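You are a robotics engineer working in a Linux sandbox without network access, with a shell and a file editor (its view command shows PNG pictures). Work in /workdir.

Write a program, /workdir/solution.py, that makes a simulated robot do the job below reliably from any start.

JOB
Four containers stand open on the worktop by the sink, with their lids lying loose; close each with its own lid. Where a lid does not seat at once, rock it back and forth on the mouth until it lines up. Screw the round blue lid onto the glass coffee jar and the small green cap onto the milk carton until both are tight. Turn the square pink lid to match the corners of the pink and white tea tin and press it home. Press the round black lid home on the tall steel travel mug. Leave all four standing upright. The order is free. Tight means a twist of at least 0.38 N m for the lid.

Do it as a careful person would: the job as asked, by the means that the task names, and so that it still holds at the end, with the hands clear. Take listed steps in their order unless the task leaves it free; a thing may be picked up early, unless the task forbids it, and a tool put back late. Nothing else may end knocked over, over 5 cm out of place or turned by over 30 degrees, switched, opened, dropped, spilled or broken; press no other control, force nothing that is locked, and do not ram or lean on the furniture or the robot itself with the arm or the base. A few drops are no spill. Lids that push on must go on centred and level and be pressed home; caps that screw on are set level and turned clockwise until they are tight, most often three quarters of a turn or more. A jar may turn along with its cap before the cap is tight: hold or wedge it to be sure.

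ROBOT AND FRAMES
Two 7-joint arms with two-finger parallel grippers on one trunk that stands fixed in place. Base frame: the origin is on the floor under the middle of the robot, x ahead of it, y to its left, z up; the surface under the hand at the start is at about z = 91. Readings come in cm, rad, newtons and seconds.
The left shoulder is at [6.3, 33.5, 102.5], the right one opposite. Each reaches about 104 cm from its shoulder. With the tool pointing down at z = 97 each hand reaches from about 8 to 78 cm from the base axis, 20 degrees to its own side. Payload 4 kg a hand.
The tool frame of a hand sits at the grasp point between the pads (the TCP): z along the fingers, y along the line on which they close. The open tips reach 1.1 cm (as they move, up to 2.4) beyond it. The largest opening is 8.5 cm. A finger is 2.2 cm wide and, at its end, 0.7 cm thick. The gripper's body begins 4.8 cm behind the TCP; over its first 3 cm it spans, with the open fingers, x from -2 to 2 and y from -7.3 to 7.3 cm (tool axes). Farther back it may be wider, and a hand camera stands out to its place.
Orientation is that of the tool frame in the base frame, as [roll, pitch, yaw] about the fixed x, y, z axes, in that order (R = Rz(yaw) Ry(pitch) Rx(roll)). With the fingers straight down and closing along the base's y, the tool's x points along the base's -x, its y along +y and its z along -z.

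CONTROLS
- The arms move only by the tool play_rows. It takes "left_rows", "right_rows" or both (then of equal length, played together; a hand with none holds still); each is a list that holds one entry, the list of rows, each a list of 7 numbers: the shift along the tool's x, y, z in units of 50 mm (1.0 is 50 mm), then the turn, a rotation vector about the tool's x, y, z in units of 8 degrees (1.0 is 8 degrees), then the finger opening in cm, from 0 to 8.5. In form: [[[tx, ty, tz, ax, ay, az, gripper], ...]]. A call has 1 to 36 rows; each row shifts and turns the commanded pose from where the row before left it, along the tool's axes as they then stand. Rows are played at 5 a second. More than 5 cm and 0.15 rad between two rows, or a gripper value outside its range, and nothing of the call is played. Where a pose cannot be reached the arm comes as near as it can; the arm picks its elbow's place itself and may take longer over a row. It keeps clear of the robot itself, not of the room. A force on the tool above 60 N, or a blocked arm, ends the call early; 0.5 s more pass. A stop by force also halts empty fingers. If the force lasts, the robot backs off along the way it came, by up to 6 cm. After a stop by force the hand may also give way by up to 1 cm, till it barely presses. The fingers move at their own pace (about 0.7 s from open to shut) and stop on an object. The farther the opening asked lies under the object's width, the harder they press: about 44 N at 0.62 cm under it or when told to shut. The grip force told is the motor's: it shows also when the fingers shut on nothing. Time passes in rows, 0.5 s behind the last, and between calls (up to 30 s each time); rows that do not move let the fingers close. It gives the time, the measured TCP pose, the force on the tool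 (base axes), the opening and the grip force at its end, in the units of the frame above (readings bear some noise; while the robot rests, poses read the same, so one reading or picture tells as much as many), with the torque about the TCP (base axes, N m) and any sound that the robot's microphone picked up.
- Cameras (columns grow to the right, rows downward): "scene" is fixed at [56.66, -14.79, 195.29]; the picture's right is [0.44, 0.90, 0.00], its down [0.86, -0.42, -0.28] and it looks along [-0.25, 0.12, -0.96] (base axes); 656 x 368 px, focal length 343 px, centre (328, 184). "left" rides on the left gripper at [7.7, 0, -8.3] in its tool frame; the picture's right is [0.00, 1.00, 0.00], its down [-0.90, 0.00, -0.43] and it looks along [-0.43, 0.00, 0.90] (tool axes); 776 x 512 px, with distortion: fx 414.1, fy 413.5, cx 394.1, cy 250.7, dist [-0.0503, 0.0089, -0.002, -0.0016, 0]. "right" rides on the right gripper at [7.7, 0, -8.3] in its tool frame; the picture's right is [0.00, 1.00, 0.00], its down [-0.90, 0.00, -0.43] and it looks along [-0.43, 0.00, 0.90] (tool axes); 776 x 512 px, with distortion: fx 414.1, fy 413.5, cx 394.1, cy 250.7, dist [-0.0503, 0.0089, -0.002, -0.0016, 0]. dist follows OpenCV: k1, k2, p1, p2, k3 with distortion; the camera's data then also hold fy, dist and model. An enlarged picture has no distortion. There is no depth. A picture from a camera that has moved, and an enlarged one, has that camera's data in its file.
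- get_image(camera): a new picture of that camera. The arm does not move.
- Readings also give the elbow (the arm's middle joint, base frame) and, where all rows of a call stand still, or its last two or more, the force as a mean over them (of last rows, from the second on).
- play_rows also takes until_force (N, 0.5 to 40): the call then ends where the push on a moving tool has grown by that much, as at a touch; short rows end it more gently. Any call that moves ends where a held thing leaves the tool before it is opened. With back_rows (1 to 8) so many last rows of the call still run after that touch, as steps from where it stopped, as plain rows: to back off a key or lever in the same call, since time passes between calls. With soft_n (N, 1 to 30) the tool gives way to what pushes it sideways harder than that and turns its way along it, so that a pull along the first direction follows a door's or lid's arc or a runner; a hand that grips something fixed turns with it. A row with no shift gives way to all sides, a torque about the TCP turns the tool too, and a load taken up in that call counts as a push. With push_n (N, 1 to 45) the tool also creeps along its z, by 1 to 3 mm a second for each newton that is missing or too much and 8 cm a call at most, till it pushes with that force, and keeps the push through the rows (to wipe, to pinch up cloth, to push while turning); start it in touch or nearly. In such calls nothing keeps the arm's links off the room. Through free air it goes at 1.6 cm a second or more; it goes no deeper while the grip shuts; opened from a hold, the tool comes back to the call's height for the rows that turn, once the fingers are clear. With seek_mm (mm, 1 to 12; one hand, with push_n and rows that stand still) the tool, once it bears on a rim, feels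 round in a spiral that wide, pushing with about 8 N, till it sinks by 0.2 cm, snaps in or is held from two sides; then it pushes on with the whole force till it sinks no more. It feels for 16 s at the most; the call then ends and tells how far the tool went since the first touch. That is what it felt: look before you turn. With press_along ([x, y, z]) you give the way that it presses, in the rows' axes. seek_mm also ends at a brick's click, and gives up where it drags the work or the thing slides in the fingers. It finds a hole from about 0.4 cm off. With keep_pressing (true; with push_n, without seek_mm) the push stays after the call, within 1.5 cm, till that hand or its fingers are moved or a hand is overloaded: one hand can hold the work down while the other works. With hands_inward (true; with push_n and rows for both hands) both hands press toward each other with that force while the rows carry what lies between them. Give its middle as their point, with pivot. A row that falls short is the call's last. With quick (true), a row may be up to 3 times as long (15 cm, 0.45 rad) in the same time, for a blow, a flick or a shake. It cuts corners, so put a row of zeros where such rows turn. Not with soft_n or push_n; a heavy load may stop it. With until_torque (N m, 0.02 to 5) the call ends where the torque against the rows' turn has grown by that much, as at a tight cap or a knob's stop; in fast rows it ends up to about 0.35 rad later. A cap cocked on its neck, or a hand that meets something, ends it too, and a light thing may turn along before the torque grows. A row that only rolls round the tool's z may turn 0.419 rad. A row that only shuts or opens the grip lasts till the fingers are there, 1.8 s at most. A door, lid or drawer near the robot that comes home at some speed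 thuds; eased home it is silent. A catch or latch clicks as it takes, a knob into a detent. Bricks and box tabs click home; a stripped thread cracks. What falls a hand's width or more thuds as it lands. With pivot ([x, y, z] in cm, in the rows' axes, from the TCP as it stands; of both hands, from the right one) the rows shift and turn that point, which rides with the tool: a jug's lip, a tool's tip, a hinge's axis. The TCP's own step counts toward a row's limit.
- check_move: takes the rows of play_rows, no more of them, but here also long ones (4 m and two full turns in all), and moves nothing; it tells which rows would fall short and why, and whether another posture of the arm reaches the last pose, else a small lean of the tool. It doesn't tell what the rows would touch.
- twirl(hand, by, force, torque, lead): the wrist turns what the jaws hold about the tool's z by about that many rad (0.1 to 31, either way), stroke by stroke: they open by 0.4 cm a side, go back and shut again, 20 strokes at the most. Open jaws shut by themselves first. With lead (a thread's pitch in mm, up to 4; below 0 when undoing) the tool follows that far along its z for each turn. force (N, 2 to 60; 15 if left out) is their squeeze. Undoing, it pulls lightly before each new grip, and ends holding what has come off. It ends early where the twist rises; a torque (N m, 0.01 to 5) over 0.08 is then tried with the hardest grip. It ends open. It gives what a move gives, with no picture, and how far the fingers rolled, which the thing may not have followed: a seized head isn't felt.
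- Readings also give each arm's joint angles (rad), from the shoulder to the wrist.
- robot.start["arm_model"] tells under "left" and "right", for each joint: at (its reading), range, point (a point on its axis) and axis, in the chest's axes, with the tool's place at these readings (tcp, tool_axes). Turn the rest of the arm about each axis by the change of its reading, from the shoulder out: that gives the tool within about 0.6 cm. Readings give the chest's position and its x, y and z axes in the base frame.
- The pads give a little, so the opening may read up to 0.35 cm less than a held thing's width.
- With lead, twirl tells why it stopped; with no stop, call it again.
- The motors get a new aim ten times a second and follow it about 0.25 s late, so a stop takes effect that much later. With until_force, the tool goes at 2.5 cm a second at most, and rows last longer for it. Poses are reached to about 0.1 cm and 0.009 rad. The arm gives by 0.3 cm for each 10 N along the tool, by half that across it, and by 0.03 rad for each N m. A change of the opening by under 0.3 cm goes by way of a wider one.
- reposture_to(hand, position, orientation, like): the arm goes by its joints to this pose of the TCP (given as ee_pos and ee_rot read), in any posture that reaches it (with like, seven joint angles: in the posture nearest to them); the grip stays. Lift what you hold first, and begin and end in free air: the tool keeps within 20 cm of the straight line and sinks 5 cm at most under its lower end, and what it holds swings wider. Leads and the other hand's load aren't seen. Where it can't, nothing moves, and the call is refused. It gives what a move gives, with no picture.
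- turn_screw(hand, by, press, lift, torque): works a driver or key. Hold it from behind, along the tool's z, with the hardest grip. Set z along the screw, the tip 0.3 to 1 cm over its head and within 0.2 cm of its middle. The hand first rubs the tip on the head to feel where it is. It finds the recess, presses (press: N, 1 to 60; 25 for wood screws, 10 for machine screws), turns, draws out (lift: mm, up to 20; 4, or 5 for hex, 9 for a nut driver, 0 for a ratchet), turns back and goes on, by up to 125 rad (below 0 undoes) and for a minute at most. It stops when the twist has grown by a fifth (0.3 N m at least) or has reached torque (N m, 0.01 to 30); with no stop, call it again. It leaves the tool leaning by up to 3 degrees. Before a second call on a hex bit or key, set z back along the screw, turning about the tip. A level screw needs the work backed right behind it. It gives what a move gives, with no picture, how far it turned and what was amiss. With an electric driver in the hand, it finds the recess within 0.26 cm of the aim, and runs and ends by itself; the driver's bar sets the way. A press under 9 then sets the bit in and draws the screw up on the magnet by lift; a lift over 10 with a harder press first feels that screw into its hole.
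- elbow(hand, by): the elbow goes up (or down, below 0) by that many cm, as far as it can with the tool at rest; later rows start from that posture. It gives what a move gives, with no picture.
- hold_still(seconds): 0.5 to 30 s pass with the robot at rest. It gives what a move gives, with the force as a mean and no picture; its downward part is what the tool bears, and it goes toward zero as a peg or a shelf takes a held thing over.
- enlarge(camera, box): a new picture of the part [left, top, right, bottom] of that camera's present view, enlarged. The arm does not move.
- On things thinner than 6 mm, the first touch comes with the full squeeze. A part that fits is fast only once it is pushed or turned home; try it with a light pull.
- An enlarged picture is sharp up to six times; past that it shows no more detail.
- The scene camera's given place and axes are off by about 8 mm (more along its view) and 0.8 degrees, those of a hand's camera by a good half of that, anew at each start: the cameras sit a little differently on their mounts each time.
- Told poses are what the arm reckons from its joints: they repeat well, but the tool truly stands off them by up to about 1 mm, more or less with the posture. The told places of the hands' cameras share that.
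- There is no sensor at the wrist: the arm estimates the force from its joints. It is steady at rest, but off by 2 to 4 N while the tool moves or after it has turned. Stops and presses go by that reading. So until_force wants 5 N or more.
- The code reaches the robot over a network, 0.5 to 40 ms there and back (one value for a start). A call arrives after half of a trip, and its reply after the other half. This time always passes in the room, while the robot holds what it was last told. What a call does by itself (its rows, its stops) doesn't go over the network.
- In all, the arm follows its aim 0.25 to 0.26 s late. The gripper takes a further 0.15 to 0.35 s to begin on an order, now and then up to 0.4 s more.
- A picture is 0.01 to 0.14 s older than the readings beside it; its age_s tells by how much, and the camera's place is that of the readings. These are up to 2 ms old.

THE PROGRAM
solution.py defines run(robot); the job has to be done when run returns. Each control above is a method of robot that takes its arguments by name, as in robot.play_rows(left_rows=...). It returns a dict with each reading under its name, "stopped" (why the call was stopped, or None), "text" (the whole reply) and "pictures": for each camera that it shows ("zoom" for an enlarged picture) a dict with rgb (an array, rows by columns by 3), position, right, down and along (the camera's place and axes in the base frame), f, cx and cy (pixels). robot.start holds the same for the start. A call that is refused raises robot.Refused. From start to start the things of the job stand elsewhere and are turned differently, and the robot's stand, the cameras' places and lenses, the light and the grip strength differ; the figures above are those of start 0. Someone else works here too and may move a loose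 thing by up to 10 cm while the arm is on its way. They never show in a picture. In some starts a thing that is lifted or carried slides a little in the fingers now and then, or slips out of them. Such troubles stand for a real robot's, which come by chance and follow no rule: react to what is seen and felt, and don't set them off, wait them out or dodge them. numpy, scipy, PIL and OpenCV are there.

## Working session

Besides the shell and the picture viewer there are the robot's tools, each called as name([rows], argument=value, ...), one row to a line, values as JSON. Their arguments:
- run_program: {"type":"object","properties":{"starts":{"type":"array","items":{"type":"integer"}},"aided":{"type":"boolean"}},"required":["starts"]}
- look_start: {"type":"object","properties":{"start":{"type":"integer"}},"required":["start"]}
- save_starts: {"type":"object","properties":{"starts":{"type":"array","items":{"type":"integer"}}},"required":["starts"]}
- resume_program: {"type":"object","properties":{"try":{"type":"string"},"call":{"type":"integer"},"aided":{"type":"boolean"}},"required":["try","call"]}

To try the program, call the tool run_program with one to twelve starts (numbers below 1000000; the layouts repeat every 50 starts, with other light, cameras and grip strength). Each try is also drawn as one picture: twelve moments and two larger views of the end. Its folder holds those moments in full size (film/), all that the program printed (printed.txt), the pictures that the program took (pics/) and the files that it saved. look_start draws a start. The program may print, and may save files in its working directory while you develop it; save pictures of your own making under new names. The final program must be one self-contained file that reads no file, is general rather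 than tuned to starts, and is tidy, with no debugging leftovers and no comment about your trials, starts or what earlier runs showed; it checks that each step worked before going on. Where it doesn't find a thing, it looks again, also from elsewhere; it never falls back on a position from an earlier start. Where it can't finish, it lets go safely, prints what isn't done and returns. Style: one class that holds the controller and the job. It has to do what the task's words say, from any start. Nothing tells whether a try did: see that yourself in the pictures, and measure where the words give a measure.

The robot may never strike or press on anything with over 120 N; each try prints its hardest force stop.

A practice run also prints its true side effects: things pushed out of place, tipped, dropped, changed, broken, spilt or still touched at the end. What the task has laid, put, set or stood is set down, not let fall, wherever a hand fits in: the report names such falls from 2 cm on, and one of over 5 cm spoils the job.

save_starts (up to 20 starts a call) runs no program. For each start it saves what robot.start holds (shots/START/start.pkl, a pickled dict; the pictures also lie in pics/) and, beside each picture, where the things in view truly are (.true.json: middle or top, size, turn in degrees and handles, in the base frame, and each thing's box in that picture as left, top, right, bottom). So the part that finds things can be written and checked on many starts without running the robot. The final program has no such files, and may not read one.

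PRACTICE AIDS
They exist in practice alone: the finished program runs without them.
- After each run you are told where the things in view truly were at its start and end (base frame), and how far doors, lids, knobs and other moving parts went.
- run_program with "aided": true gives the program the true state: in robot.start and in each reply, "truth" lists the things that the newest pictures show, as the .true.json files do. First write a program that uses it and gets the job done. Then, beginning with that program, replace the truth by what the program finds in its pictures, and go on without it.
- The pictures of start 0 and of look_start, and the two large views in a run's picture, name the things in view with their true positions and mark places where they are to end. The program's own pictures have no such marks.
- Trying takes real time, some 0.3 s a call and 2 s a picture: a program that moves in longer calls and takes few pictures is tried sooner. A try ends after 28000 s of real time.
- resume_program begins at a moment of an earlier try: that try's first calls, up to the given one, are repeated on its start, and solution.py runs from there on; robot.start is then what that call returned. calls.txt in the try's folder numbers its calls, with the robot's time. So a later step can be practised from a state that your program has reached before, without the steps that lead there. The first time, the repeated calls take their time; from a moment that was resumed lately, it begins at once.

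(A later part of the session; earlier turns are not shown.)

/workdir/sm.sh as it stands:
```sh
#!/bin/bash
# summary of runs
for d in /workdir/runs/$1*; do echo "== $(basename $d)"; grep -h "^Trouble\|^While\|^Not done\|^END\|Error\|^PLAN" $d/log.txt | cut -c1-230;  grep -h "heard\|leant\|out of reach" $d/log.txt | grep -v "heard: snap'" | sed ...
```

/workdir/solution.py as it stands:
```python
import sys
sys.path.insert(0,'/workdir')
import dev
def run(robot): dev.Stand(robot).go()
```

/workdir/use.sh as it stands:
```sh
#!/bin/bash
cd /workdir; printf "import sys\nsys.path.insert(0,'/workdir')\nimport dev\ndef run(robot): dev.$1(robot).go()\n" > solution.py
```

```bash
cd /workdir && printf "62.3 -22.3 Stand\n58.0 -12.5 Moved\n46.3 -1.9 Askew\n" > tmp/mixed.txt && ./use.sh Mixed && cat solution.py && cat src/c_see.py
```

```text
import sys
sys.path.insert(0,'/workdir')
import dev
def run(robot): dev.Mixed(robot).go()


# ---------------------------------------------------------------- pictures

def worktop_colour(pictures):
    """The colour of the pale surfaces that fill most of these pictures."""
    pixels = np.concatenate([picture['rgb'][:320:4, ::4].reshape(-1, 3) for picture in pictures]).astype(np.float32)
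    low, high = np.percentile(pixels.sum(1), [35, 80])
    return np.maximum(np.median(pixels[(pixels.sum(1) >= low) & (pixels.sum(1) <= high)], axis=0), 10)


def view_of(picture, position, axes, white):
    """A picture without distortion, scaled so that the worktop is about 1, with its camera's frame."""
    lens = np.array([[picture['f'], 0, picture['cx']], [0, picture.get('fy', picture['f']), picture['cy']], [0, 0, 1]])
    rgb = cv2.undistort(np.asarray(picture['rgb'], np.float32), lens, np.asarray(picture.get('dist', np.zeros(5))))
    rgb /= white
    rgb /= max(np.percentile(rgb[::4, ::4, 1], 70), 0.2)
    clear = np.pad(np.ones(np.subtract(rgb.shape[:2], 6), np.float32), 3)
    return SimpleNamespace(rgb=rgb, lens=lens, position=position, axes=axes, clear=clear)


def reframed(view, origin, axes):
    """A view as seen from a frame in which its present frame has this origin and these axes."""
    return SimpleNamespace(rgb=view.rgb, lens=view.lens, position=origin + axes @ view.position,
                           axes=axes @ view.axes, clear=view.clear)


def project(view, points):
    local = (points - view.position) @ view.axes @ view.lens.T
    return local[..., :2] / np.maximum(local[..., 2:], 1e-3)


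def cover(view, points):
    """Mark the part of a view that lies behind the hull of these points as not seen."""
    if ((points - view.position) @ view.axes[:, 2]).min() > 1:
        cv2.fillConvexPoly(view.clear, cv2.convexHull(project(view, points).astype(np.int32)), 0)


def finger_blocks(opening):
    """Corners of the blocks that hold the fingers and their links, in the tool's axes."""
    half, tip = opening / 2, tip_reach(opening)
    blocks = [choices([-1.2, 1.2], [half - 0.1, half + 0.9], [tip + 0.1, tip - 4]),
              choices([-1.0, 1.0], [half, half + 1.5], [tip - 0.5, tip - 4]),
              choices([-2.1, 2.1], [max(half - 1.5, 0), half + 3.3], [tip - 4, tip - 8])]
    return [block.T * [1, side, 1] for block in blocks for side in (1, -1)]


def tint(rgb, name):
    """How far a colour stands out from the worktop's in the named way; linear, so that edges stay in place."""
    return rgb @ np.array(TINTS[name], np.float32)


def coloured(rgb, name):
    """From 0 to 1, how surely each pixel has the named colour."""
    red, green, blue = np.moveaxis(rgb / (rgb.max(-1, keepdims=True) + 0.05), -1, 0)
    excess = {'black': lambda: 0.4 * (0.75 - rgb.max(-1)) - 0.5 * np.maximum(green - red - 0.1, 0),
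              'blue': lambda: np.minimum(blue - red - 0.15, blue - green),
              'green': lambda: green - np.maximum(red, blue) - 0.1,
              'pink': lambda: np.minimum(red - green - 0.08, blue - green + 0.08),
              'brown': lambda: np.minimum(red - blue - 0.03, 0.8 - rgb.max(-1)),
              'yellow': lambda: np.minimum(red, green) - blue - 0.35,
              'lime': lambda: np.minimum(green - blue - 0.08, 0.25 - 2 * abs(green - red - 0.12))}[name]()
    return np.clip(excess / 0.1, 0, 1)


def overhead(view, height, origin, shape):
    """A view as it maps onto a level grid at this height (rows along x), and where it is clear."""
    grid = np.c_[[0, CELL, 0], [CELL, 0, 0], np.r_[origin, height] - view.position]
    blur = 0.35 * CELL * view.lens[0, 0] / max(view.position[2] - height, 15)
    warp = dict(M=view.lens @ view.axes.T @ grid, dsize=shape[::-1], flags=cv2.INTER_LINEAR | cv2.WARP_INVERSE_MAP)
    rows, columns = np.indices(shape, np.float32)
    ahead = warp['M'][2, 0] * columns + warp['M'][2, 1] * rows + warp['M'][2, 2] > 5
    away = np.stack([grid[0, 2] + CELL * rows, grid[1, 2] + CELL * columns], -1)
    steep = np.linalg.norm(away, axis=-1) < -2.2 * grid[2, 2]
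    clear = cv2.erode(cv2.warpPerspective(view.clear, **warp), np.ones((3, 3))) * (ahead & steep)
    return cv2.warpPerspective(cv2.GaussianBlur(view.rgb, (0, 0), blur), **warp), clear, away


def find(views, name, foot_z, low, high, taken=()):
    """Search between two corners for a thing by its outlines and colour: its likeliest place and a score up to 1.

    Spots near the places `taken` by other things are left out.
    """
    origin, look = np.subtract(low, 6), LOOKS[name]
    shape = tuple(int(cells) for cells in (np.subtract(high, low) + 12) / CELL + 1)
    yaws = np.arange(0, PERIOD.get(name, 1), 6)
    scores = np.zeros((len(yaws), *shape))
    for colour, half_x, half_y, corner, far_z, near_z in look.outlines:
        field, seen = np.zeros((*shape, 2), np.float32), np.zeros(shape, np.float32)
        for view, (side, height) in itertools.product(views, [(1, far_z), (-1, near_z)]):
            rgb, clear, away = overhead(view, foot_z + height, origin, shape)
            image = cv2.GaussianBlur(tint(rgb, colour), (0, 0), 0.7)
            outward = -np.stack(np.gradient(image), -1)
            outward /= np.sqrt((outward ** 2).sum(-1, keepdims=True) + 0.03 ** 2)
            if colour == 'line':
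                across, along = outward[..., 0], outward[..., 1]
                field += np.stack([across ** 2 - along ** 2, 2 * across * along], -1) * clear[..., None] / 2
            else:
                field += outward * (clear * (side * (outward * away).sum(-1) > 0))[..., None]
            seen += clear / 2
        points, normals = (pair @ [1, 1j] for pair in outline(half_x, half_y, corner, 160))
        for score, turn in zip(scores, np.exp(1j * np.radians(yaws))):
            cells = np.round(points * turn / CELL) + 24 + 24j
            facing = (normals * turn) ** (2 if colour == 'line' else 1)
            kernels = np.zeros((49, 49, 3), np.float32)
            np.add.at(kernels, (cells.real.astype(int), cells.imag.astype(int)),
                      np.c_[facing.real, facing.imag, np.ones(160)] / 160)
            match = sum(cv2.filter2D(field[..., k], -1, kernels[..., k]) for k in (0, 1))
            score += match / np.maximum(cv2.filter2D(seen, -1, kernels[..., 2]), min(0.7 * len(views), 1.2))
    colour, radius, height = look.patch
    maps = [overhead(view, foot_z + height, origin, shape) for view in views]
    size = (2 * int(radius / CELL) + 1,) * 2
    share = (cv2.blur(sum(coloured(rgb, colour) * clear for rgb, clear, _ in maps), size)
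             / (cv2.blur(sum(clear for _, clear, _ in maps), size) + 0.01))
    scores *= np.clip(share / 0.35, 0, 1) / len(look.outlines)
    spots = np.moveaxis(np.indices(shape), 0, -1) * CELL + origin
    scores *= ((spots >= low) & (spots <= high)).all(-1)
    for place, distance in taken:
        scores *= np.linalg.norm(spots - place[:2], axis=-1) > distance
    best = np.unravel_index(scores.argmax(), scores.shape)
    return np.r_[spots[best[1:]], foot_z, yaws[best[0]]], scores[best]


def spots_of(places, name):
    """For each of these other things, its place and how near the named thing can come to it."""
    return [(place, BULK[other][1] + BULK[name][1] - 1) for other, place in places.items()]


def find_corner(views):
    """The x of the worktop's back edge and the y of its left edge."""
    origin, shape = np.array([20.0, -30.0]), (340, 340)
    steps, seen = np.zeros((2, *shape)), np.zeros(shape)
    for view in views:
        rgb, clear, _ = overhead(view, TABLE_Z, origin, shape)
        slope = np.array(np.gradient(cv2.GaussianBlur(tint(rgb, 'black'), (0, 0), 0.7)))
        along = np.array([cv2.blur(slope[0], (25, 1)), cv2.blur(slope[1], (1, 25))])
        steps += np.minimum([abs(along[0]) / 0.02, along[1] / 0.05], 1) * clear
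        seen += clear
    back = steps[0].sum(1) / (seen.sum(1) + 100)
    left = steps[1].sum(0) / (seen.sum(0) + 100)
    return origin + CELL * np.array([180 + back[180:].argmax(), 160 + left[160:].argmax()])


def sample(image, pixels):
    return map_coordinates(image, [pixels[..., 1], pixels[..., 0]], order=1, mode='nearest')


def leftward(view, points, tangents):
    """Unit steps in the picture to the left of these edges."""
    along = project(view, points + 0.01 * tangents) - project(view, points)
    return along[:, ::-1] * [1, -1] / (np.linalg.norm(along, axis=1, keepdims=True) + 1e-9)


def edge_scores(view, field, points, tangents, shifts):
    """For each shift, the share of these edges that it lays on steps of `field` that rise to their left."""
    left, pixels = 2 * leftward(view, points, tangents), project(view, points + shifts[:, None])
    soft = cv2.GaussianBlur(field, (0, 0), 1.5)
    steps = np.tanh((sample(soft, pixels + left) - sample(soft, pixels - left)) / 0.25)
    return (steps * sample(view.clear, pixels)).mean(1)


def fit_edges(view, field, edges, position, axes, give, reaches):
    """Move a rigid model until its edges lie on those of the picture.

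    `edges(position, axes)` gives points and tangents in the model's frame; `field` is higher on the
    left of a tangent. `give` is how far each of the six freedoms is likely to be off.
    Gives the new position and axes, and the share of the edges that was found.
    """
    def frame(change):
        return position + change[:3], Rotation.from_rotvec(change[3:], degrees=True).as_matrix() @ axes

    def pixels(change, points):
        origin, turn = frame(change)
        return project(view, origin + points @ turn.T)

    change = np.zeros(6)
    for reach in reaches:
        origin, turn = frame(change)
        points, tangents = edges(origin, turn)
        start, left = pixels(change, points), leftward(view, origin + points @ turn.T, tangents @ turn.T)
        along = left[:, ::-1] * [-1, 1]
        steps = np.arange(-reach - 3, reach + 3.01, 0.125)
        lines = start[:, None] + left[:, None] * steps[:, None]
        profiles = np.mean([sample(field, lines + aside * along[:, None]) for aside in (-1.5, 0, 1.5)], 0)
        slopes = 8 * gaussian_filter1d(profiles, 8, order=1, axis=1)
        peaks = (slopes >= np.roll(slopes, 1, 1)) & (slopes >= np.roll(slopes, -1, 1)) & (abs(steps) <= reach)
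        merit = peaks * slopes * np.exp(-0.7 * (steps / reach) ** 2)
        found = start + left * steps[merit.argmax(1), None]
        seen = sample(view.clear, found) > 0.99
        weight = np.clip(merit.max(1) / 0.03 - 0.2, 0, 1) * seen

        def misses(change):
            return ((pixels(change, points) - found) * left).sum(1)

        def residuals(change):
            miss = misses(change)
            return np.r_[weight * miss / np.sqrt(1 + (miss / (0.3 * reach)) ** 2), change / give]

        change = least_squares(residuals, change, x_scale=give, max_nfev=25).x
    return *frame(change), np.sum((weight > 0.2) & (abs(misses(change)) < 1.3)) / max(seen.sum(), 0.6 * len(seen))


def ring(half_x, half_y, corner, height, count=80):
    """Points round a level rounded rectangle, and their counterclockwise tangents."""
    points, normals = outline(half_x, half_y, corner, count)
    return np.c_[points, np.full(count, height)], np.c_[-normals[:, 1], normals[:, 0], np.zeros(count)]


def hull_points(name, place):
    """Points round the foot and the top of a thing at a place."""
    *size, height = BULK[name]
    return place[:3] + np.vstack([ring(*size, level)[0] for level in (0, height)]) @ level_axes(place[3]).T


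def silhouette(view, lid, position, axes):
    """Points and tangents, in a lid's own frame, along the outline that it shows in a view."""
    points = np.vstack([ring(edge[0], *edge, 96)[0] for edge in PROFILES[lid]])
    pixels = project(view, position + points @ axes.T).astype(np.float32)
    hull = cv2.convexHull(pixels, clockwise=True, returnPoints=False)[:, 0]
    hull = np.r_[hull, hull[0]]
    along = np.r_[0, np.cumsum(np.linalg.norm(np.diff(pixels[hull], axis=0), axis=1))]
    part, index = np.modf(np.interp((np.arange(140) + 0.5) * along[-1] / 140, along, np.arange(len(hull))))
    tangents = np.diff(points[hull], axis=0)[index.astype(int)]
    return points[hull[index.astype(int)]] + part[:, None] * tangents, tangents


def rim_edges(container):
    """Points and tangents round a container's mouth, in its own frame."""
    rings = [(ring(*edge), sign) for *edge, sign in RIMS[container][1]]
    return np.vstack([edge[0] for edge, _ in rings]), np.vstack([edge[1] * sign for edge, sign in rings])


def fit_place(view, name, place, free_height=False, colour=None):
    """Measure a lid or a mouth that is within 1 cm of a place: its exact place, and the share of its edges found."""
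    def edges(position, axes):
        return rim_edges(name) if name in RIMS else silhouette(view, name, position, axes)

    field, fits = tint(view.rgb, colour or (RIMS[name][0] if name in RIMS else name)), []
    shifts = choices(np.arange(-1, 1.01, 0.08), np.arange(-1, 1.01, 0.08),
                     np.arange(-1.2, 0.7, 0.3) if free_height else [0]).T
    give = np.array([1, 1, 1 if free_height else 0.001, 0.01, 0.01, 10 if name in PERIOD else 0.01])
    for yaw in place[3] + np.array([0, -7, 7] if name in PERIOD else [0]):
        axes = level_axes(yaw)
        points, tangents = edges(place[:3], axes)
        shift = shifts[edge_scores(view, field, place[:3] + points @ axes.T, tangents @ axes.T, shifts).argmax()]
        position, axes, share = fit_edges(view, field, edges, place[:3] + shift, axes, give, (4, 3, 2))
        fits.append((np.r_[position, np.degrees(np.arctan2(axes[1, 0], axes[0, 0]))], share))
    return max(fits, key=lambda fit: fit[1])


def find_on_edge(views, lid, near):
    """The middle of a lid that stands on its edge near a place, and the yaw of its axis; None if it lies flat."""
    def match(middle, axes, shifts):
        foot, scores = middle - height / 2 * axes[:, 2], np.zeros(len(shifts))
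        for view, field in zip(views, fields):
            points, tangents = silhouette(view, lid, foot, axes)
            scores += edge_scores(view, field, foot + points[::2] @ axes.T, tangents[::2] @ axes.T, shifts)
        return scores.max(), middle + shifts[scores.argmax()]

    half, _, _, height = BULK[lid]
    views = [view for view in views if sample(view.clear, project(view, near[None, :3]))[0]]
    fields = [tint(view.rgb, lid) for view in views]
    shifts = choices(*[np.arange(-half - 0.5, half + 0.5, 0.16)] * 2, [0]).T
    flat = match(near[:3] + [0, 0, height / 2], level_axes(near[3]), shifts / 4)[0]
    (score, middle), yaw = max(((match(np.r_[near[:2], TABLE_Z + half], level_axes(yaw)[:, [1, 2, 0]], shifts), yaw)
                                for yaw in range(0, 360, 7)), key=lambda hit: hit[0][0])
    return np.r_[middle, yaw] if score > flat else None


def capped(views, mouth):
    """Whether the carton's white spout is covered by the green cap."""
    pixels = [project(view, mouth[:3] + ring(1, 1, 1, 0)[0]) for view in views]
    return sum((sample(view.clear, at) * (sample(coloured(view.rgb, 'green'), at) - 0.5)).sum()
               for view, at in zip(views, pixels)) > 0


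def upside_down(view, lid, place):
    """Whether a lid lies on its back. Then its inner wall shows as a dark ring; the black lid has one on top."""
    rim = ring(*BULK[lid])[0] @ level_axes(place[3]).T
    shades = [np.median(sample(view.rgb.max(-1), project(view, place[:3] + rim * [part, part, 1])))
              for part in np.linspace(0.1, 0.75, 14)]
    return (min(shades[10:]) < 0.74 * np.median(shades[:10])) != (lid == 'black')


def pad_edges(opening):
    """Points and tangents on the edges of both finger pads, dark on the left as the hand's camera sees them."""
    inner, tip = opening / 2, tip_reach(opening)
    lines = [((-1.1, inner, tip - 0.5), (-1.1, inner, tip - 3.5), 14), ((0.7, inner, tip), (-0.7, inner, tip), 8),
             ((0.9, inner + 0.6, tip - 0.07), (0.9, inner + 0.15, tip - 0.07), 4),
             ((1.1, inner + 0.156, tip - 3.5), (1.1, inner + 0.156, tip - 0.5), 8),
             ((1.1, inner + 0.673, tip - 1.4), (1.1, inner + 0.673, tip - 3.5), 8),
             ((1.1, inner + 0.6, tip - 3.75), (1.1, inner + 0.25, tip - 3.75), 3)]
    points = np.vstack([np.linspace(*line) for line in lines])
    tangents = np.vstack([np.tile(np.subtract(end, start), (count, 1)) for start, end, count in lines])
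    return np.vstack([points, points * [1, -1, 1]]), np.vstack([tangents, tangents * [-1, 1, -1]])


def fit_mount(pictures, opening):
    """The true place and axes of a hand's camera in the tool frame, from how it sees the open fingers."""
    told, axes = np.array([7.7, 0, -8.3]), np.array([[0, -0.9028, -0.43], [1, 0, 0], [0, -0.43, 0.9028]])
    views = [view_of(picture, np.zeros(3), axes, worktop_colour(pictures)) for picture in pictures]
    field = np.mean([tint(view.rgb, 'black') for view in views], 0)
    points, tangents = pad_edges(opening)
    points = points - told
    shifts = choices(*[np.arange(-1.7, 1.71, 0.1)] * 3).T
    shift = shifts[edge_scores(views[0], -0.2 * np.log(0.1 - field), points, tangents, shifts).argmax()]
    shift, turn, share = fit_edges(views[0], field, lambda *_: (points, tangents), shift, np.eye(3),
                                   np.full(6, 5.0), (5, 3, 2, 2))
    return told - turn.T @ shift, turn.T @ axes, share
```

run_program(starts=[56,103,104,57], aided=true)

```text
start 56: the program ran to its end; ended at 1905 s after 938 calls; force stops 0; side effects: none; picture: runs/024_start56/film.png
truly, at the start (base frame, cm): coffee jar middle [62.3, -22.3, 99.1], turned -135.0 degrees; tea tin middle [62.1, -34.3, 96.6], turned 112.0 degrees; long life milk carton middle [47.1, 1.3, 101.1], turned 150.0 degrees; travel mug middle [61.3, 8.6, 98.6], turned -151.0 degrees; lid middle [33.0, -14.0, 92.3], turned 90.0 degrees; lid middle [35.0, -28.0, 91.9], turned 90.0 degrees; lid middle [33.0, 16.0, 92.5], turned 90.0 degrees; lid middle [33.0, 0.0, 91.5], turned 90.0 degrees; washing-up liquid pump middle [71.7, -32.5, 109.4], slid to -0.0 (shut 0.0, open 1.3)
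truly, at the end (base frame, cm): coffee jar middle [62.1, -22.4, 99.1], turned -138.0 degrees; tea tin middle [62.1, -33.7, 96.6], turned 114.0 degrees; long life milk carton middle [46.8, 1.6, 101.1], turned 149.0 degrees; travel mug middle [61.3, 8.6, 98.6], turned -151.0 degrees
truly, parts that move: washing-up liquid pump slides from 0 (shut) to 13 (open) mm: -0 at the start, -0 to -0 on the way, -0 at the end; tap spout turns from 0 (shut) to 60 (open) degrees: 0 at the start, 0 to 0 on the way, 0 at the end; top left service counter drawer slides from 0 (shut) to 475 (open) mm: 0 at the start, 0 to 0 on the way, 0 at the end; second left service counter drawer slides from 0 (shut) to 475 (open) mm: 0 at the start, 0 to 0 on the way, 0 at the end; tap lever turns from 0 (shut) to 40 (open) degrees: -0 at the start, -0 to -0 on the way, -0 at the end

start 103: the program ran to its end; ended at 1093 s after 611 calls; force stops 0; side effects: none; picture: runs/024_start103/film.png
truly, at the start (base frame, cm): coffee jar middle [58.0, -12.5, 99.1], turned 43.0 degrees; tea tin middle [66.1, -24.7, 96.6], turned -25.0 degrees; long life milk carton middle [69.3, 8.8, 101.1], turned -120.0 degrees; travel mug middle [51.5, 23.3, 98.6], turned 39.0 degrees; lid middle [38.0, 21.0, 92.5], turned 90.0 degrees; lid middle [38.0, 5.0, 91.5], turned 90.0 degrees; lid middle [38.0, -9.0, 92.3], turned 90.0 degrees; lid middle [40.0, -23.0, 91.9], turned 90.0 degrees
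truly, at the end (base frame, cm): coffee jar middle [58.0, -12.6, 99.1], turned 41.0 degrees; tea tin middle [66.1, -24.7, 96.6], turned -25.0 degrees; long life milk carton middle [68.8, 8.7, 101.1], turned -120.0 degrees; travel mug middle [51.5, 23.3, 98.6], turned 39.0 degrees; lid middle [51.5, 23.3, 107.0], turned 119.0 degrees
truly, parts that move: tap spout turns from 0 (shut) to 60 (open) degrees: 0 at the start, 0 to 0 on the way, 0 at the end; washing-up liquid pump slides from 0 (shut) to 13 (open) mm: -0 at the start, -0 to -0 on the way, -0 at the end; top left service counter drawer slides from 0 (shut) to 475 (open) mm: 0 at the start, 0 to 0 on the way, 0 at the end; second left service counter drawer slides from 0 (shut) to 475 (open) mm: 0 at the start, 0 to 0 on the way, 0 at the end

start 104: the program ran to its end; ended at 877 s after 477 calls; force stops 0; side effects: none; picture: runs/024_start104/film.png
truly, at the start (base frame, cm): coffee jar middle [46.3, -1.9, 99.1], turned -170.0 degrees; tea tin middle [55.3, -19.7, 96.6], turned -119.0 degrees; long life milk carton middle [48.5, 18.9, 101.1], turned 79.0 degrees; travel mug middle [61.4, 16.3, 98.6], turned 148.0 degrees; lid middle [33.0, -9.0, 92.3], turned 90.0 degrees; lid middle [33.0, 21.0, 92.5], turned 90.0 degrees; lid middle [35.0, -23.0, 91.9], turned 90.0 degrees; lid middle [33.0, 5.0, 91.5], turned 90.0 degrees; washing-up liquid pump middle [71.7, -24.5, 109.4], slid to -0.0 (shut 0.0, open 1.3); lid middle [77.0, -4.5, 112.0], turned 90.0 degrees
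truly, at the end (base frame, cm): coffee jar middle [46.3, -2.0, 99.1], turned -172.0 degrees; tea tin middle [55.3, -19.7, 96.6], turned -119.0 degrees; long life milk carton middle [48.5, 18.9, 101.1], turned 79.0 degrees; travel mug middle [61.4, 16.2, 98.6], turned 148.0 degrees; lid middle [48.5, 18.9, 111.1], turned -23.0 degrees; tap spout middle [70.0, -61.1, 118.2], turned to 0.0 degrees (shut 0.0, open 60.0)
truly, parts that move: washing-up liquid pump slides from 0 (shut) to 13 (open) mm: -0 at the start, -0 to -0 on the way, -0 at the end; tap spout turns from 0 (shut) to 60 (open) degrees: 0 at the start, 0 to 0 on the way, 0 at the end; top left service counter drawer slides from 0 (shut) to 475 (open) mm: 0 at the start, 0 to 0 on the way, 0 at the end; second left service counter drawer slides from 0 (shut) to 475 (open) mm: 0 at the start, 0 to 0 on the way, 0 at the end

start 57: the program ran to its end; ended at 644 s after 356 calls; force stops 0; side effects: none; picture: runs/024_start57/film.png
truly, at the start (base frame, cm): coffee jar middle [45.5, -7.7, 99.1], turned 162.0 degrees; tea tin middle [48.0, -24.1, 96.6], turned 162.0 degrees; long life milk carton middle [48.1, 8.1, 101.1], turned 106.0 degrees; travel mug middle [60.8, 8.9, 98.6], turned -156.0 degrees; lid middle [30.0, -18.0, 91.9], turned 90.0 degrees; lid middle [28.0, 10.0, 91.5], turned 90.0 degrees; lid middle [28.0, -4.0, 92.3], turned 90.0 degrees; lid middle [28.0, 26.0, 92.5], turned 90.0 degrees; washing-up liquid pump middle [66.7, -18.3, 109.4], slid to -0.0 (shut 0.0, open 1.3); lid middle [72.0, 1.7, 112.0], turned 90.0 degrees; washing-up liquid middle [67.8, -18.3, 98.6], turned 90.0 degrees; water bottle middle [72.0, 1.7, 101.6], turned 90.0 degrees
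truly, at the end (base frame, cm): coffee jar middle [45.6, -7.9, 99.1], turned 161.0 degrees; tea tin middle [48.0, -24.1, 96.6], turned 162.0 degrees; long life milk carton middle [48.0, 8.0, 101.1], turned 105.0 degrees; travel mug middle [60.8, 8.9, 98.6], turned -156.0 degrees; tap spout middle [65.0, -56.1, 118.2], turned to 0.0 degrees (shut 0.0, open 60.0); lid middle [48.0, -24.1, 101.7], turned 71.0 degrees
truly, parts that move: washing-up liquid pump slides from 0 (shut) to 13 (open) mm: -0 at the start, -0 to -0 on the way, -0 at the end; tap spout turns from 0 (shut) to 60 (open) degrees: 0 at the start, 0 to 0 on the way, 0 at the end; tap lever turns from 0 (shut) to 40 (open) degrees: -0 at the start, -0 to -0 on the way, -0 at the end
```

```bash
cd /workdir; ./sm.sh 024 8; grep -h "^TIP" runs/024_start56/log.txt; grep -h "^SHIFT\|^Trouble" runs/024_start103/log.txt
```

```text
== 024_start103
Trouble with the pink lid: the pink lid has been moved.
Trouble with the black lid: the travel mug has been moved.
Trouble with the blue lid: the blue lid has been moved.
PLAN left [-30.   0.  87.   7.] 7.5 15.0 75.0 spin 0 4.5
Trouble with the blue lid: the blue lid is not where it was.
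PLAN left [-20.   0.  87.   7.] 22.5 15.0 75.0 spin 0 4.8
Trouble with the green cap: the milk carton has been moved.
PLAN right [ 0.  0. 88. 10.] -7.5 15.0 75.0 spin 30 6.3
Trouble with the green cap: the milk carton has been moved.
PLAN right [ 0.  0. 88. 10.] 7.5 28.0 75.0 spin 45 7.0
PLAN right [ 0.  0. 88. 10.] 22.5 40.0 75.0 spin 0 5.1
END closed {'pink', 'black', 'green', 'blue'} real 1358 robot 1093.1 {'pink': 100.8, 'black': 105.5, 'blue': 105.0, 'green': 110.5}
0.08(0) -0.11(0) 0.01(0) 1.17(0) 0.49(0) 0.81(0) 
== 024_start104
PLAN right [80.  0. 73.  7.] -85.0 15.0 40.0 spin 0 5.3
Trouble with the blue lid: it went on askew.
PLAN right [80.  0. 80. 10.] -67.5 15.0 75.0 spin 0 5.7
PLAN left [-180.     0.    75.     7.5] 82.5 28.0 75.0 spin 0 4.4
Trouble with the green cap: it went on askew.
PLAN left [-180.    0.   62.   16.] 97.5 40.0 75.0 spin 0 6.4
END closed {'pink', 'black', 'blue', 'green'} real 1241 robot 877.2 {'pink': 100.8, 'black': 105.7, 'blue': 105.1, 'green': 110.6}
-0.03(0) 0.08(0) -0.05(0) 0.05(0) 0.74(0) -0.04(0) 0.03(0) 0.35(0) 0.39(0) 0.51(0) 
== 024_start56
Trouble blue the right hand touched something on its way
Trouble with the pink lid: it does not seat.
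Trouble with the pink lid: it does not seat.
Trouble with the pink lid: there is no way to bring it to its container.
Trouble with the pink lid: there is no way to bring it to its container.
PLAN left [-30.   0.  87.   7.] 7.5 15.0 75.0 spin 0 4.0
PLAN left [-180.    0.   88.   10.] 90.0 15.0 120.0 spin 60 5.6
PLAN left [-180.    0.   88.   10.] 90.0 15.0 120.0 spin 0 3.1
Trouble with the pink lid: there is no way to bring it to its container.
Trouble with the pink lid: there is no way to bring it to its container.
Trouble with the pink lid: there is no way to bring it to its container.
Trouble with the pink lid: there is no way to bring it to its container.
Not done: the tea tin is not closed with the pink lid.
END closed {'green', 'blue', 'black'} real 2710 robot 1904.7 {'pink': 91.0, 'black': 105.5, 'blue': 105.0, 'green': 110.5}
0.03(0) -0.07(0) 0.05(0) 1.24(0) 0.62(0) 0.77(0) 
== 024_start57
PLAN left [-30.   0.  73.   7.] -10.0 15.0 40.0 spin 0 6.9
PLAN left [-180.     0.    75.     7.5] 90.0 28.0 120.0 spin 0 3.6
END closed {'pink', 'black', 'green', 'blue'} real 935 robot 643.6 {'pink': 100.8, 'black': 105.7, 'blue': 105.1, 'green': 110.5}
0.08(0) 0.12(0) 0.09(0) -0.06(0) 0.03(0) 0.11(0) 0.82(0) -0.17(0) 0.87(0) 
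TIP black [ 32.87  16.72  96.2  196.  ]
TIP green [ 33.     0.07  92.6  357.  ]
TIP end set()
SHIFT ['pink'] [2.6  1.04]
Trouble with the pink lid: the pink lid has been moved.
SHIFT ['mug'] [2.3 1.4]
Trouble with the black lid: the travel mug has been moved.
SHIFT ['blue'] [-0.53 -8.29]
Trouble with the blue lid: the blue lid has been moved.
SHIFT ['jar', 'blue'] [-5.64 -4.88]
Trouble with the blue lid: the blue lid is not where it was.
SHIFT ['carton'] [ 0.8  -6.05]
Trouble with the green cap: the milk carton has been moved.
SHIFT ['carton', 'green'] [-6.36 -0.11]
Trouble with the green cap: the milk carton has been moved.
```

```bash
cd /workdir && grep -n "TIP end" runs/024_start56/log.txt; awk '/TIP end/{f=1} /PLAN/{exit} f' runs/024_start56/log.txt | grep "pink\|Trouble\|tin" | grep -v "^FIT\|^HELD" | sed 's/job\///; s/close\///; s/  */ /g; s/ F \[.*\] w/ w/; s/\[.stopped.*//' | cut -c1-200 | head -110
```

```text
219:TIP end set()
NOTE locate pink [ 32.42 -32.33 91. 59.9 ] err [ 0.12 -0.13 -0. -0.1 ]
223 493.7 fetch/pick/take/grip/fingers r [ 32.41 -32.31 92.82 59.77 22.17 -0.4 ] w 8.17 pink[32.4, -32.3, 91.9]y60t180z91.0 
224 496.6 fetch/pick/move r [ 32.49 -32.29 120.06 59.67 22.23 -0.35] w 8.17 pink[32.5, -32.2, 119.1]y60t180z118.2 
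225 499.1 put/approach/move r [ 53.97 -38.08 119.96 24.42 22.29 0.02] w 8.17 pink[54.0, -38.0, 119.0]y25t180z118.1 
226 500.1 put/approach/glance/look/shoot r [ 53.91 -38.06 119.98 24.42 22.29 0.02] w 8.17 pink[53.9, -38.0, 119.1]y25t180z118.1 
LOAD pink [-0.61 0. 1.3 ] err [ 0.06 0.06 -0.38]
228 505.1 put/approach/feel_to/move r [ 53.87 -38.09 111.03 23.93 22.29 0.08] w 8.17 pink[53.9, -38.0, 110.1]y24t180z109.2 
229 506.1 put/look/shoot r [ 53.87 -38.09 111.06 23.91 22.29 0.03] w 8.17 pink[53.9, -38.0, 110.2]y24t180z109.2 
LOAD pink [-0.61 0. 1.3 ] err [ 0.01 0.07 -0.38]
NOTE locate tin [ 62.08 -34.49 91. 20.83] err [-0.02 -0.19 -0. -1.17]
231 511.7 put/seat/feel_to/move r [ 62.45 -34.39 105.19 20.89 21.89 -0.35] w 8.17 pink[62.4, -34.3, 104.3]y21t180z103.4 
232 512.8 put/seat/settle/feel_to/move r [ 62.32 -34.34 104.14 20.37 22.4 -0.35] w 8.17 pink[62.3, -34.2, 103.2]y21t180z102.3 
234 514.2 put/seat/settle r [ 62.44 -34.3 104.12 20.37 22.4 -0.35] w 8.17 pink[62.4, -34.2, 103.2]y21t180z102.3 
235 515.0 put/seat/settle r [ 62.46 -34.42 104.13 20.37 22.4 -0.35] w 8.17 pink[62.4, -34.3, 103.2]y21t180z102.3 
DEPTH pink -0.37
239 521.5 put/seat/rock/move r [ 62.43 -34.38 106.12 20.81 22. -0.4 ] w 8.17 pink[62.4, -34.2, 105.2]y21t180z104.3 
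DEPTH pink -2.39
240 522.7 put/seat/rock/move r [ 62.18 -33.77 106.14 20.91 22. -0.3 ] w 8.17 pink[62.1, -33.6, 105.2]y21t180z104.3 
241 526.4 put/seat/rock/sink/move r [ 62.17 -33.71 104.1 20.88 22.52 -0.35] w 8.17 pink[62.2, -33.6, 103.2]y21t180z102.3 
DEPTH pink -0.36
DEPTH pink -0.36
243 529.8 put/seat/rock/move r [ 62.13 -33.72 104.63 20.88 22.4 -0.35] w 8.17 pink[62.1, -33.6, 103.7]y21t180z102.8 
244 532.1 put/seat/rock/move r [ 62.81 -33.5 105.32 20.92 15.65 -7.15] w 8.17 pink[62.7, -33.5, 104.4]y20t170z102.6 
245 533.5 put/seat/rock/move r [ 62.79 -33.52 104.65 20.96 16.09 -6.42] w 8.17 tin[62.1, -34.3, 96.7]y112t0z91.0 pink[62.7, -33.5, 103.7]y20t171z102.0 
246 534.8 put/seat/rock/move r [ 62.42 -34.2 104.43 20.5 16.72 -6.35] w 8.17 tin[61.9, -34.8, 96.6]y112t0z91.0 pink[62.3, -34.2, 103.5]y21t174z102.1 
247 536.9 put/seat/rock/move r [ 62.13 -34.89 104.08 20.43 21.37 -0.94] w 8.17 tin[61.8, -34.8, 96.7]y112t0z91.0 pink[62.1, -34.8, 103.2]y21t180z102.3 
248 538.4 put/seat/sink/move r [ 62.16 -34.92 104.05 20.88 22.12 -0.77] w 8.17 tin[61.8, -34.8, 96.6]y112t0z91.0 
249 540.5 put/seat/sink r [ 62.18 -34.9 104.04 20.88 22.18 -0.77] w 8.17 pink[62.2, -34.8, 103.2]y21t180z102.3 
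DEPTH pink 0.06
250 541.9 put/move r [ 62.21 -34.91 106.4 20.86 22.12 -0.83] w 8.17 pink[62.2, -34.8, 105.6]y21t180z104.7 
251 543.8 put/move r [ 53.8 -38.07 111.09 23.88 21.89 -0.02] w 8.17 pink[53.8, -38.0, 110.2]y24t179z109.3 
252 544.8 put/look/shoot r [ 53.84 -38.05 111.08 23.88 21.89 -0.02] w 8.17 pink[53.8, -37.9, 110.2]y24t179z109.2 
LOAD pink [-0.58 0. 1.25] err [ 0.06 0.16 -0.41]
NOTE locate tin [ 61.8 -35.01 91. 22.05] err [ 0. -0.21 -0. 0.05]
254 550.1 put/seat/feel_to/move r [ 62.19 -34.82 105.16 22.48 22.57 -0.08] w 8.17 pink[62.2, -34.7, 104.3]y23t179z103.3 
255 551.3 put/seat/settle/feel_to/move r [ 62.1 -34.95 104.12 21.99 22.06 -0.46] w 8.17 pink[62.1, -34.8, 103.3]y22t180z102.3 
257 552.7 put/seat/settle r [ 62.07 -34.82 104.1 22.05 22. -0.46] w 8.17 pink[62.1, -34.7, 103.3]y22t180z102.3 
259 555.0 put/seat/sink/move r [ 62.1 -34.87 104.05 21.99 22.18 -0.72] w 8.17 pink[62.1, -34.7, 103.2]y22t180z102.3 
DEPTH pink -0.37
261 558.4 put/seat/move r [ 62.09 -34.85 104.27 21.99 22.18 -0.72] w 8.17 pink[62.1, -34.7, 103.4]y22t180z102.5 
262 559.9 put/seat/rock/move r [ 62.1 -34.85 106.35 21.99 22.18 -0.72] w 8.17 pink[62.1, -34.7, 105.5]y22t180z104.6 
DEPTH pink -2.67
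263 561.0 put/seat/rock/move r [ 61.92 -34.26 106.31 21.92 22.17 -0.19] w 8.17 pink[61.9, -34.1, 105.5]y22t179z104.5 
264 564.8 put/seat/rock/sink/move r [ 61.9 -34.28 104.05 21.93 22.17 -0.46] w 8.17 pink[61.9, -34.2, 103.2]y22t180z102.3 
DEPTH pink -0.35
DEPTH pink -0.35
266 568.2 put/seat/rock/move r [ 61.87 -34.31 104.71 21.92 22.23 -0.61] w 8.17 pink[61.9, -34.2, 103.9]y22t180z103.0 
267 570.5 put/seat/rock/move r [ 61.72 -35.59 105.21 22.14 28.26 6.24] w 8.17 pink[61.7, -35.4, 104.4]y22t171z102.6 
268 571.8 put/seat/rock/move r [ 61.79 -35.74 104.63 21.72 28.74 5.56] w 8.17 tin[61.8, -34.8, 96.7]y112t0z91.0 pink[61.8, -35.5, 103.8]y21t171z102.0 
269 573.1 put/seat/rock/move r [ 62.28 -34.77 104.33 22.06 28.45 5.63] w 8.17 tin[62.2, -33.9, 96.6]y113t0z91.0 pink[62.3, -34.5, 103.5]y22t174z102.1 
270 575.4 put/seat/rock/move r [ 62.35 -34.5 103.96 22.08 23.38 -0.08] w 8.17 tin[62.2, -33.9, 96.7]y113t0z91.0 pink[62.3, -34.4, 103.2]y22t180z102.3 
271 577.0 put/seat/sink/move r [ 62.35 -34.5 103.96 21.97 22.98 -0.08] w 8.17 tin[62.2, -33.9, 96.6]y113t0z91.0 
DEPTH pink 0.08
273 580.4 put/move r [ 62.38 -34.5 106.32 21.97 22.98 -0.08] w 8.17 pink[62.4, -34.4, 105.5]y22t180z104.6 
274 582.3 put/move r [ 53.78 -38.11 111.11 24.09 22. -0.08] w 8.17 pink[53.8, -38.0, 110.3]y24t179z109.4 
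Trouble with the pink lid: it does not seat.
275 584.0 regroup/clear/withdraw/rise/move r [ 53.89 -38.04 119.96 24.14 22. -0.08] w 8.17 pink[53.9, -38.0, 119.2]y24t179z118.2 
276 586.3 regroup/clear/withdraw/move r [ 27.93 -50.01 123.93 -0.08 10.08 0.2 ] w 8.17 pink[27.8, -49.9, 123.2]y0t167z121.4 
277 589.2 regroup/survey/move l [ 50.01 27.95 129.95 -60.02 44.81 0.02] w 8.48 pink[27.8, -49.9, 123.1]y0t167z121.4 
280 593.0 regroup/survey/move l [ 53.98 11.99 134.04 -10.2 41.31 -0.33] w 8.48 pink[27.8, -49.9, 123.2]y0t167z121.4 
281 594.0 regroup/survey/shoot l [ 53.97 12.02 134.05 -10.2 41.31 -0.33] w 8.48 pink[27.8, -49.9, 123.1]y0t167z121.3 
288 605.2 regroup/survey/move r [ 50.05 -36.06 130.02 59.7 44.98 -0.23] w 8.17 pink[50.2, -35.7, 129.3]y60t158z126.9 
291 608.8 regroup/survey/move r [ 53.91 -21.98 134.06 10.41 41.08 0.11] w 8.17 pink[54.1, -21.8, 133.3]y10t162z131.2 
294 611.5 regroup/survey/move r [ 35.94 -21.93 134.07 -0.27 28.02 0.03] w 8.17 pink[35.9, -21.8, 133.3]y0t175z132.0 
295 612.5 regroup/survey/shoot r [ 36.04 -21.97 134.05 -0.19 27.9 -0.03] w 8.17 pink[36.0, -21.8, 133.2]y0t175z132.0 
297 614.8 regroup/survey/withdraw/move r [ 27.86 -50.02 123.99 0.13 10.08 0.09] w 8.17 pink[27.7, -49.9, 123.2]y0t167z121.4 
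298 617.2 regroup/survey/withdraw r [ 28.01 -49.95 124.01 0.11 10.2 -0.02] w 8.17 pink[27.8, -49.9, 123.2]y0t167z121.4 
299 629.5 regroup/set_down/move r [ 42.88 -28.26 119.95 44.72 21.89 0.08] w 8.17 pink[42.8, -28.2, 119.2]y45t179z118.2 
300 630.6 regroup/set_down/glance/look/shoot r [ 42.78 -28.27 119.97 44.72 21.89 0.08] w 8.17 pink[42.7, -28.2, 119.2]y45t179z118.2 
LOAD pink [-0.56 0. 1.17] err [ 0.08 0.11 -0.4 ]
302 642.5 regroup/set_down/move r [ 42.83 -28.1 93.29 44.89 22.29 -0.08] w 8.17 pink[42.8, -28.0, 92.5]y45t179z91.6 
303 644.6 regroup/set_down/move r [ 42.84 -28.15 92.72 45.26 22.4 -0.56] w 8.17 pink[42.8, -28.1, 91.9]y45t179z91.0 
NOTE locate pink [ 42.78 -28.09 91. 44.81] err [-0.02 0.01 0. -0.19]
318 673.3 fetch/pick/take/grip/fingers r [ 42.81 -28.05 92.94 44.84 31.92 0.52] w 8.17 pink[42.7, -28.1, 91.9]y45t180z91.0 
319 676.2 fetch/pick/move r [ 42.69 -28.07 119.99 44.69 31.91 0.27] w 8.17 pink[42.6, -28.0, 118.9]y45t180z118.0 
320 678.2 put/approach/move r [ 52.73 -38.41 119.98 23.78 31.91 -0.17] w 8.17 pink[52.6, -38.3, 118.9]y24t179z118.0 
321 679.2 put/approach/glance/look/shoot r [ 52.7 -38.27 120.01 23.84 31.8 -0.27] w 8.17 pink[52.6, -38.2, 119.0]y24t179z118.0 
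LOAD pink [-0.94 -0. 1.26] err [ 0.14 0.11 -0.35]
323 684.8 put/approach/feel_to/move r [ 52.75 -38.26 109.45 24.35 31.91 0.27] w 8.17 pink[52.6, -38.2, 108.4]y25t180z107.5 
324 685.8 put/look/shoot r [ 52.74 -38.26 109.48 24.35 31.91 0.27] w 8.17 pink[52.6, -38.2, 108.5]y25t180z107.5 
LOAD pink [-0.94 -0. 1.26] err [ 0.16 0.1 -0.31]
NOTE locate tin [ 62.07 -34.14 91. 22.86] err [-0.13 -0.24 -0. -0.14]
326 691.4 put/seat/feel_to/move r [ 62.41 -34.02 105.37 22.97 32.2 0.27] w 8.17 pink[62.3, -33.9, 104.4]y23t180z103.4 
327 692.5 put/seat/settle/feel_to/move r [ 62.45 -33.93 104.29 22.47 31.92 0.76] w 8.17 pink[62.3, -33.8, 103.3]y23t180z102.3 
328 693.2 put/seat/settle r [ 62.48 -34.05 104.32 22.47 31.92 0.76] w 8.17 pink[62.4, -33.9, 103.3]y23t180z102.4 
329 693.9 put/seat/settle r [ 62.46 -33.95 104.28 22.47 31.92 0.76] w 8.17 pink[62.3, -33.9, 103.3]y23t180z102.3 
330 694.7 put/seat/settle r [ 62.45 -33.94 104.3 22.47 31.92 0.76] w 8.17 pink[62.3, -33.8, 103.3]y23t180z102.4 
331 696.2 put/seat/sink/move r [ 62.46 -34.04 104.21 22.43 31.8 0.42] w 8.17 pink[62.3, -34.0, 103.2]y23t180z102.3 
332 698.3 put/seat/sink r [ 62.48 -34.03 104.21 22.43 31.8 0.42] w 8.17 pink[62.4, -33.9, 103.2]y23t180z102.3 
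DEPTH pink -0.34
333 699.6 put/seat/move r [ 62.44 -34.04 104.31 22.44 31.8 0.52] w 8.17 pink[62.3, -33.9, 103.3]y23t180z102.4 
334 701.1 put/seat/rock/move r [ 62.35 -33.95 106.45 22.89 31.8 0.42] w 8.17 pink[62.3, -33.9, 105.4]y23t180z104.5 
DEPTH pink -2.58
335 702.2 put/seat/rock/move r [ 62.29 -33.48 106.37 22.95 31.8 0.52] w 8.17 pink[62.2, -33.4, 105.4]y23t180z104.5 
336 706.0 put/seat/rock/sink/move r [ 62.2 -33.46 104.2 22.95 31.8 0.52] w 8.17 pink[62.1, -33.4, 103.2]y23t180z102.3 
DEPTH pink -0.33
DEPTH pink -0.33
338 709.5 put/seat/rock/move r [ 62.21 -33.47 104.9 22.95 31.92 0.52] w 8.17 pink[62.1, -33.4, 103.9]y23t180z103.0 
339 711.8 put/seat/rock/move r [ 62.75 -33.13 105.36 22.81 25.63 -5.61] w 8.17 pink[62.6, -33.2, 104.4]y22t171z102.6 
340 713.1 put/seat/rock/move r [ 62.91 -33.09 104.74 22.77 25.93 -5.86] w 8.17 tin[62.2, -33.9, 96.7]y113t0z91.0 pink[62.7, -33.1, 103.7]y22t171z102.0 
341 714.4 put/seat/rock/move r [ 62.42 -34.06 104.55 22.87 26.55 -5.62] w 8.17 tin[61.8, -34.8, 96.6]y113t0z91.0 pink[62.3, -34.1, 103.6]y23t174z102.1 
342 716.5 put/seat/rock/move r [ 62.26 -34.44 104.17 22.56 31. -0.02] w 8.17 tin[61.8, -34.8, 96.7]y113t0z91.0 pink[62.1, -34.4, 103.2]y23t180z102.3 
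343 718.0 put/seat/sink/move r [ 62.3 -34.43 104.15 22.56 31.28 -0.03] w 8.17 tin[61.8, -34.8, 96.6]y113t0z91.0 pink[62.2, -34.4, 103.2]y23t180z102.3 
DEPTH pink 0.05
345 721.4 put/move r [ 62.31 -34.5 106.42 22.56 31.28 -0.03] w 8.17 pink[62.2, -34.4, 105.4]y23t180z104.5 
346 723.3 put/move r [ 52.72 -38.33 109.41 23.94 31.68 0.08] w 8.17 pink[52.6, -38.3, 108.4]y24t180z107.5 
347 724.3 put/look/shoot r [ 52.71 -38.32 109.41 23.94 31.68 0.08] w 8.17 pink[52.6, -38.2, 108.4]y24t180z107.5 
LOAD pink [-0.92 -0. 1.21] err [ 0.11 0.15 -0.36]
NOTE locate tin [ 61.73 -35. 91. 23.15] err [-0.07 -0.2 -0. 0.15]
349 729.7 put/seat/feel_to/move r [ 62.1 -34.81 105.38 23.59 32.09 0.61] w 8.17 pink[62.0, -34.7, 104.4]y24t179z103.4 
```

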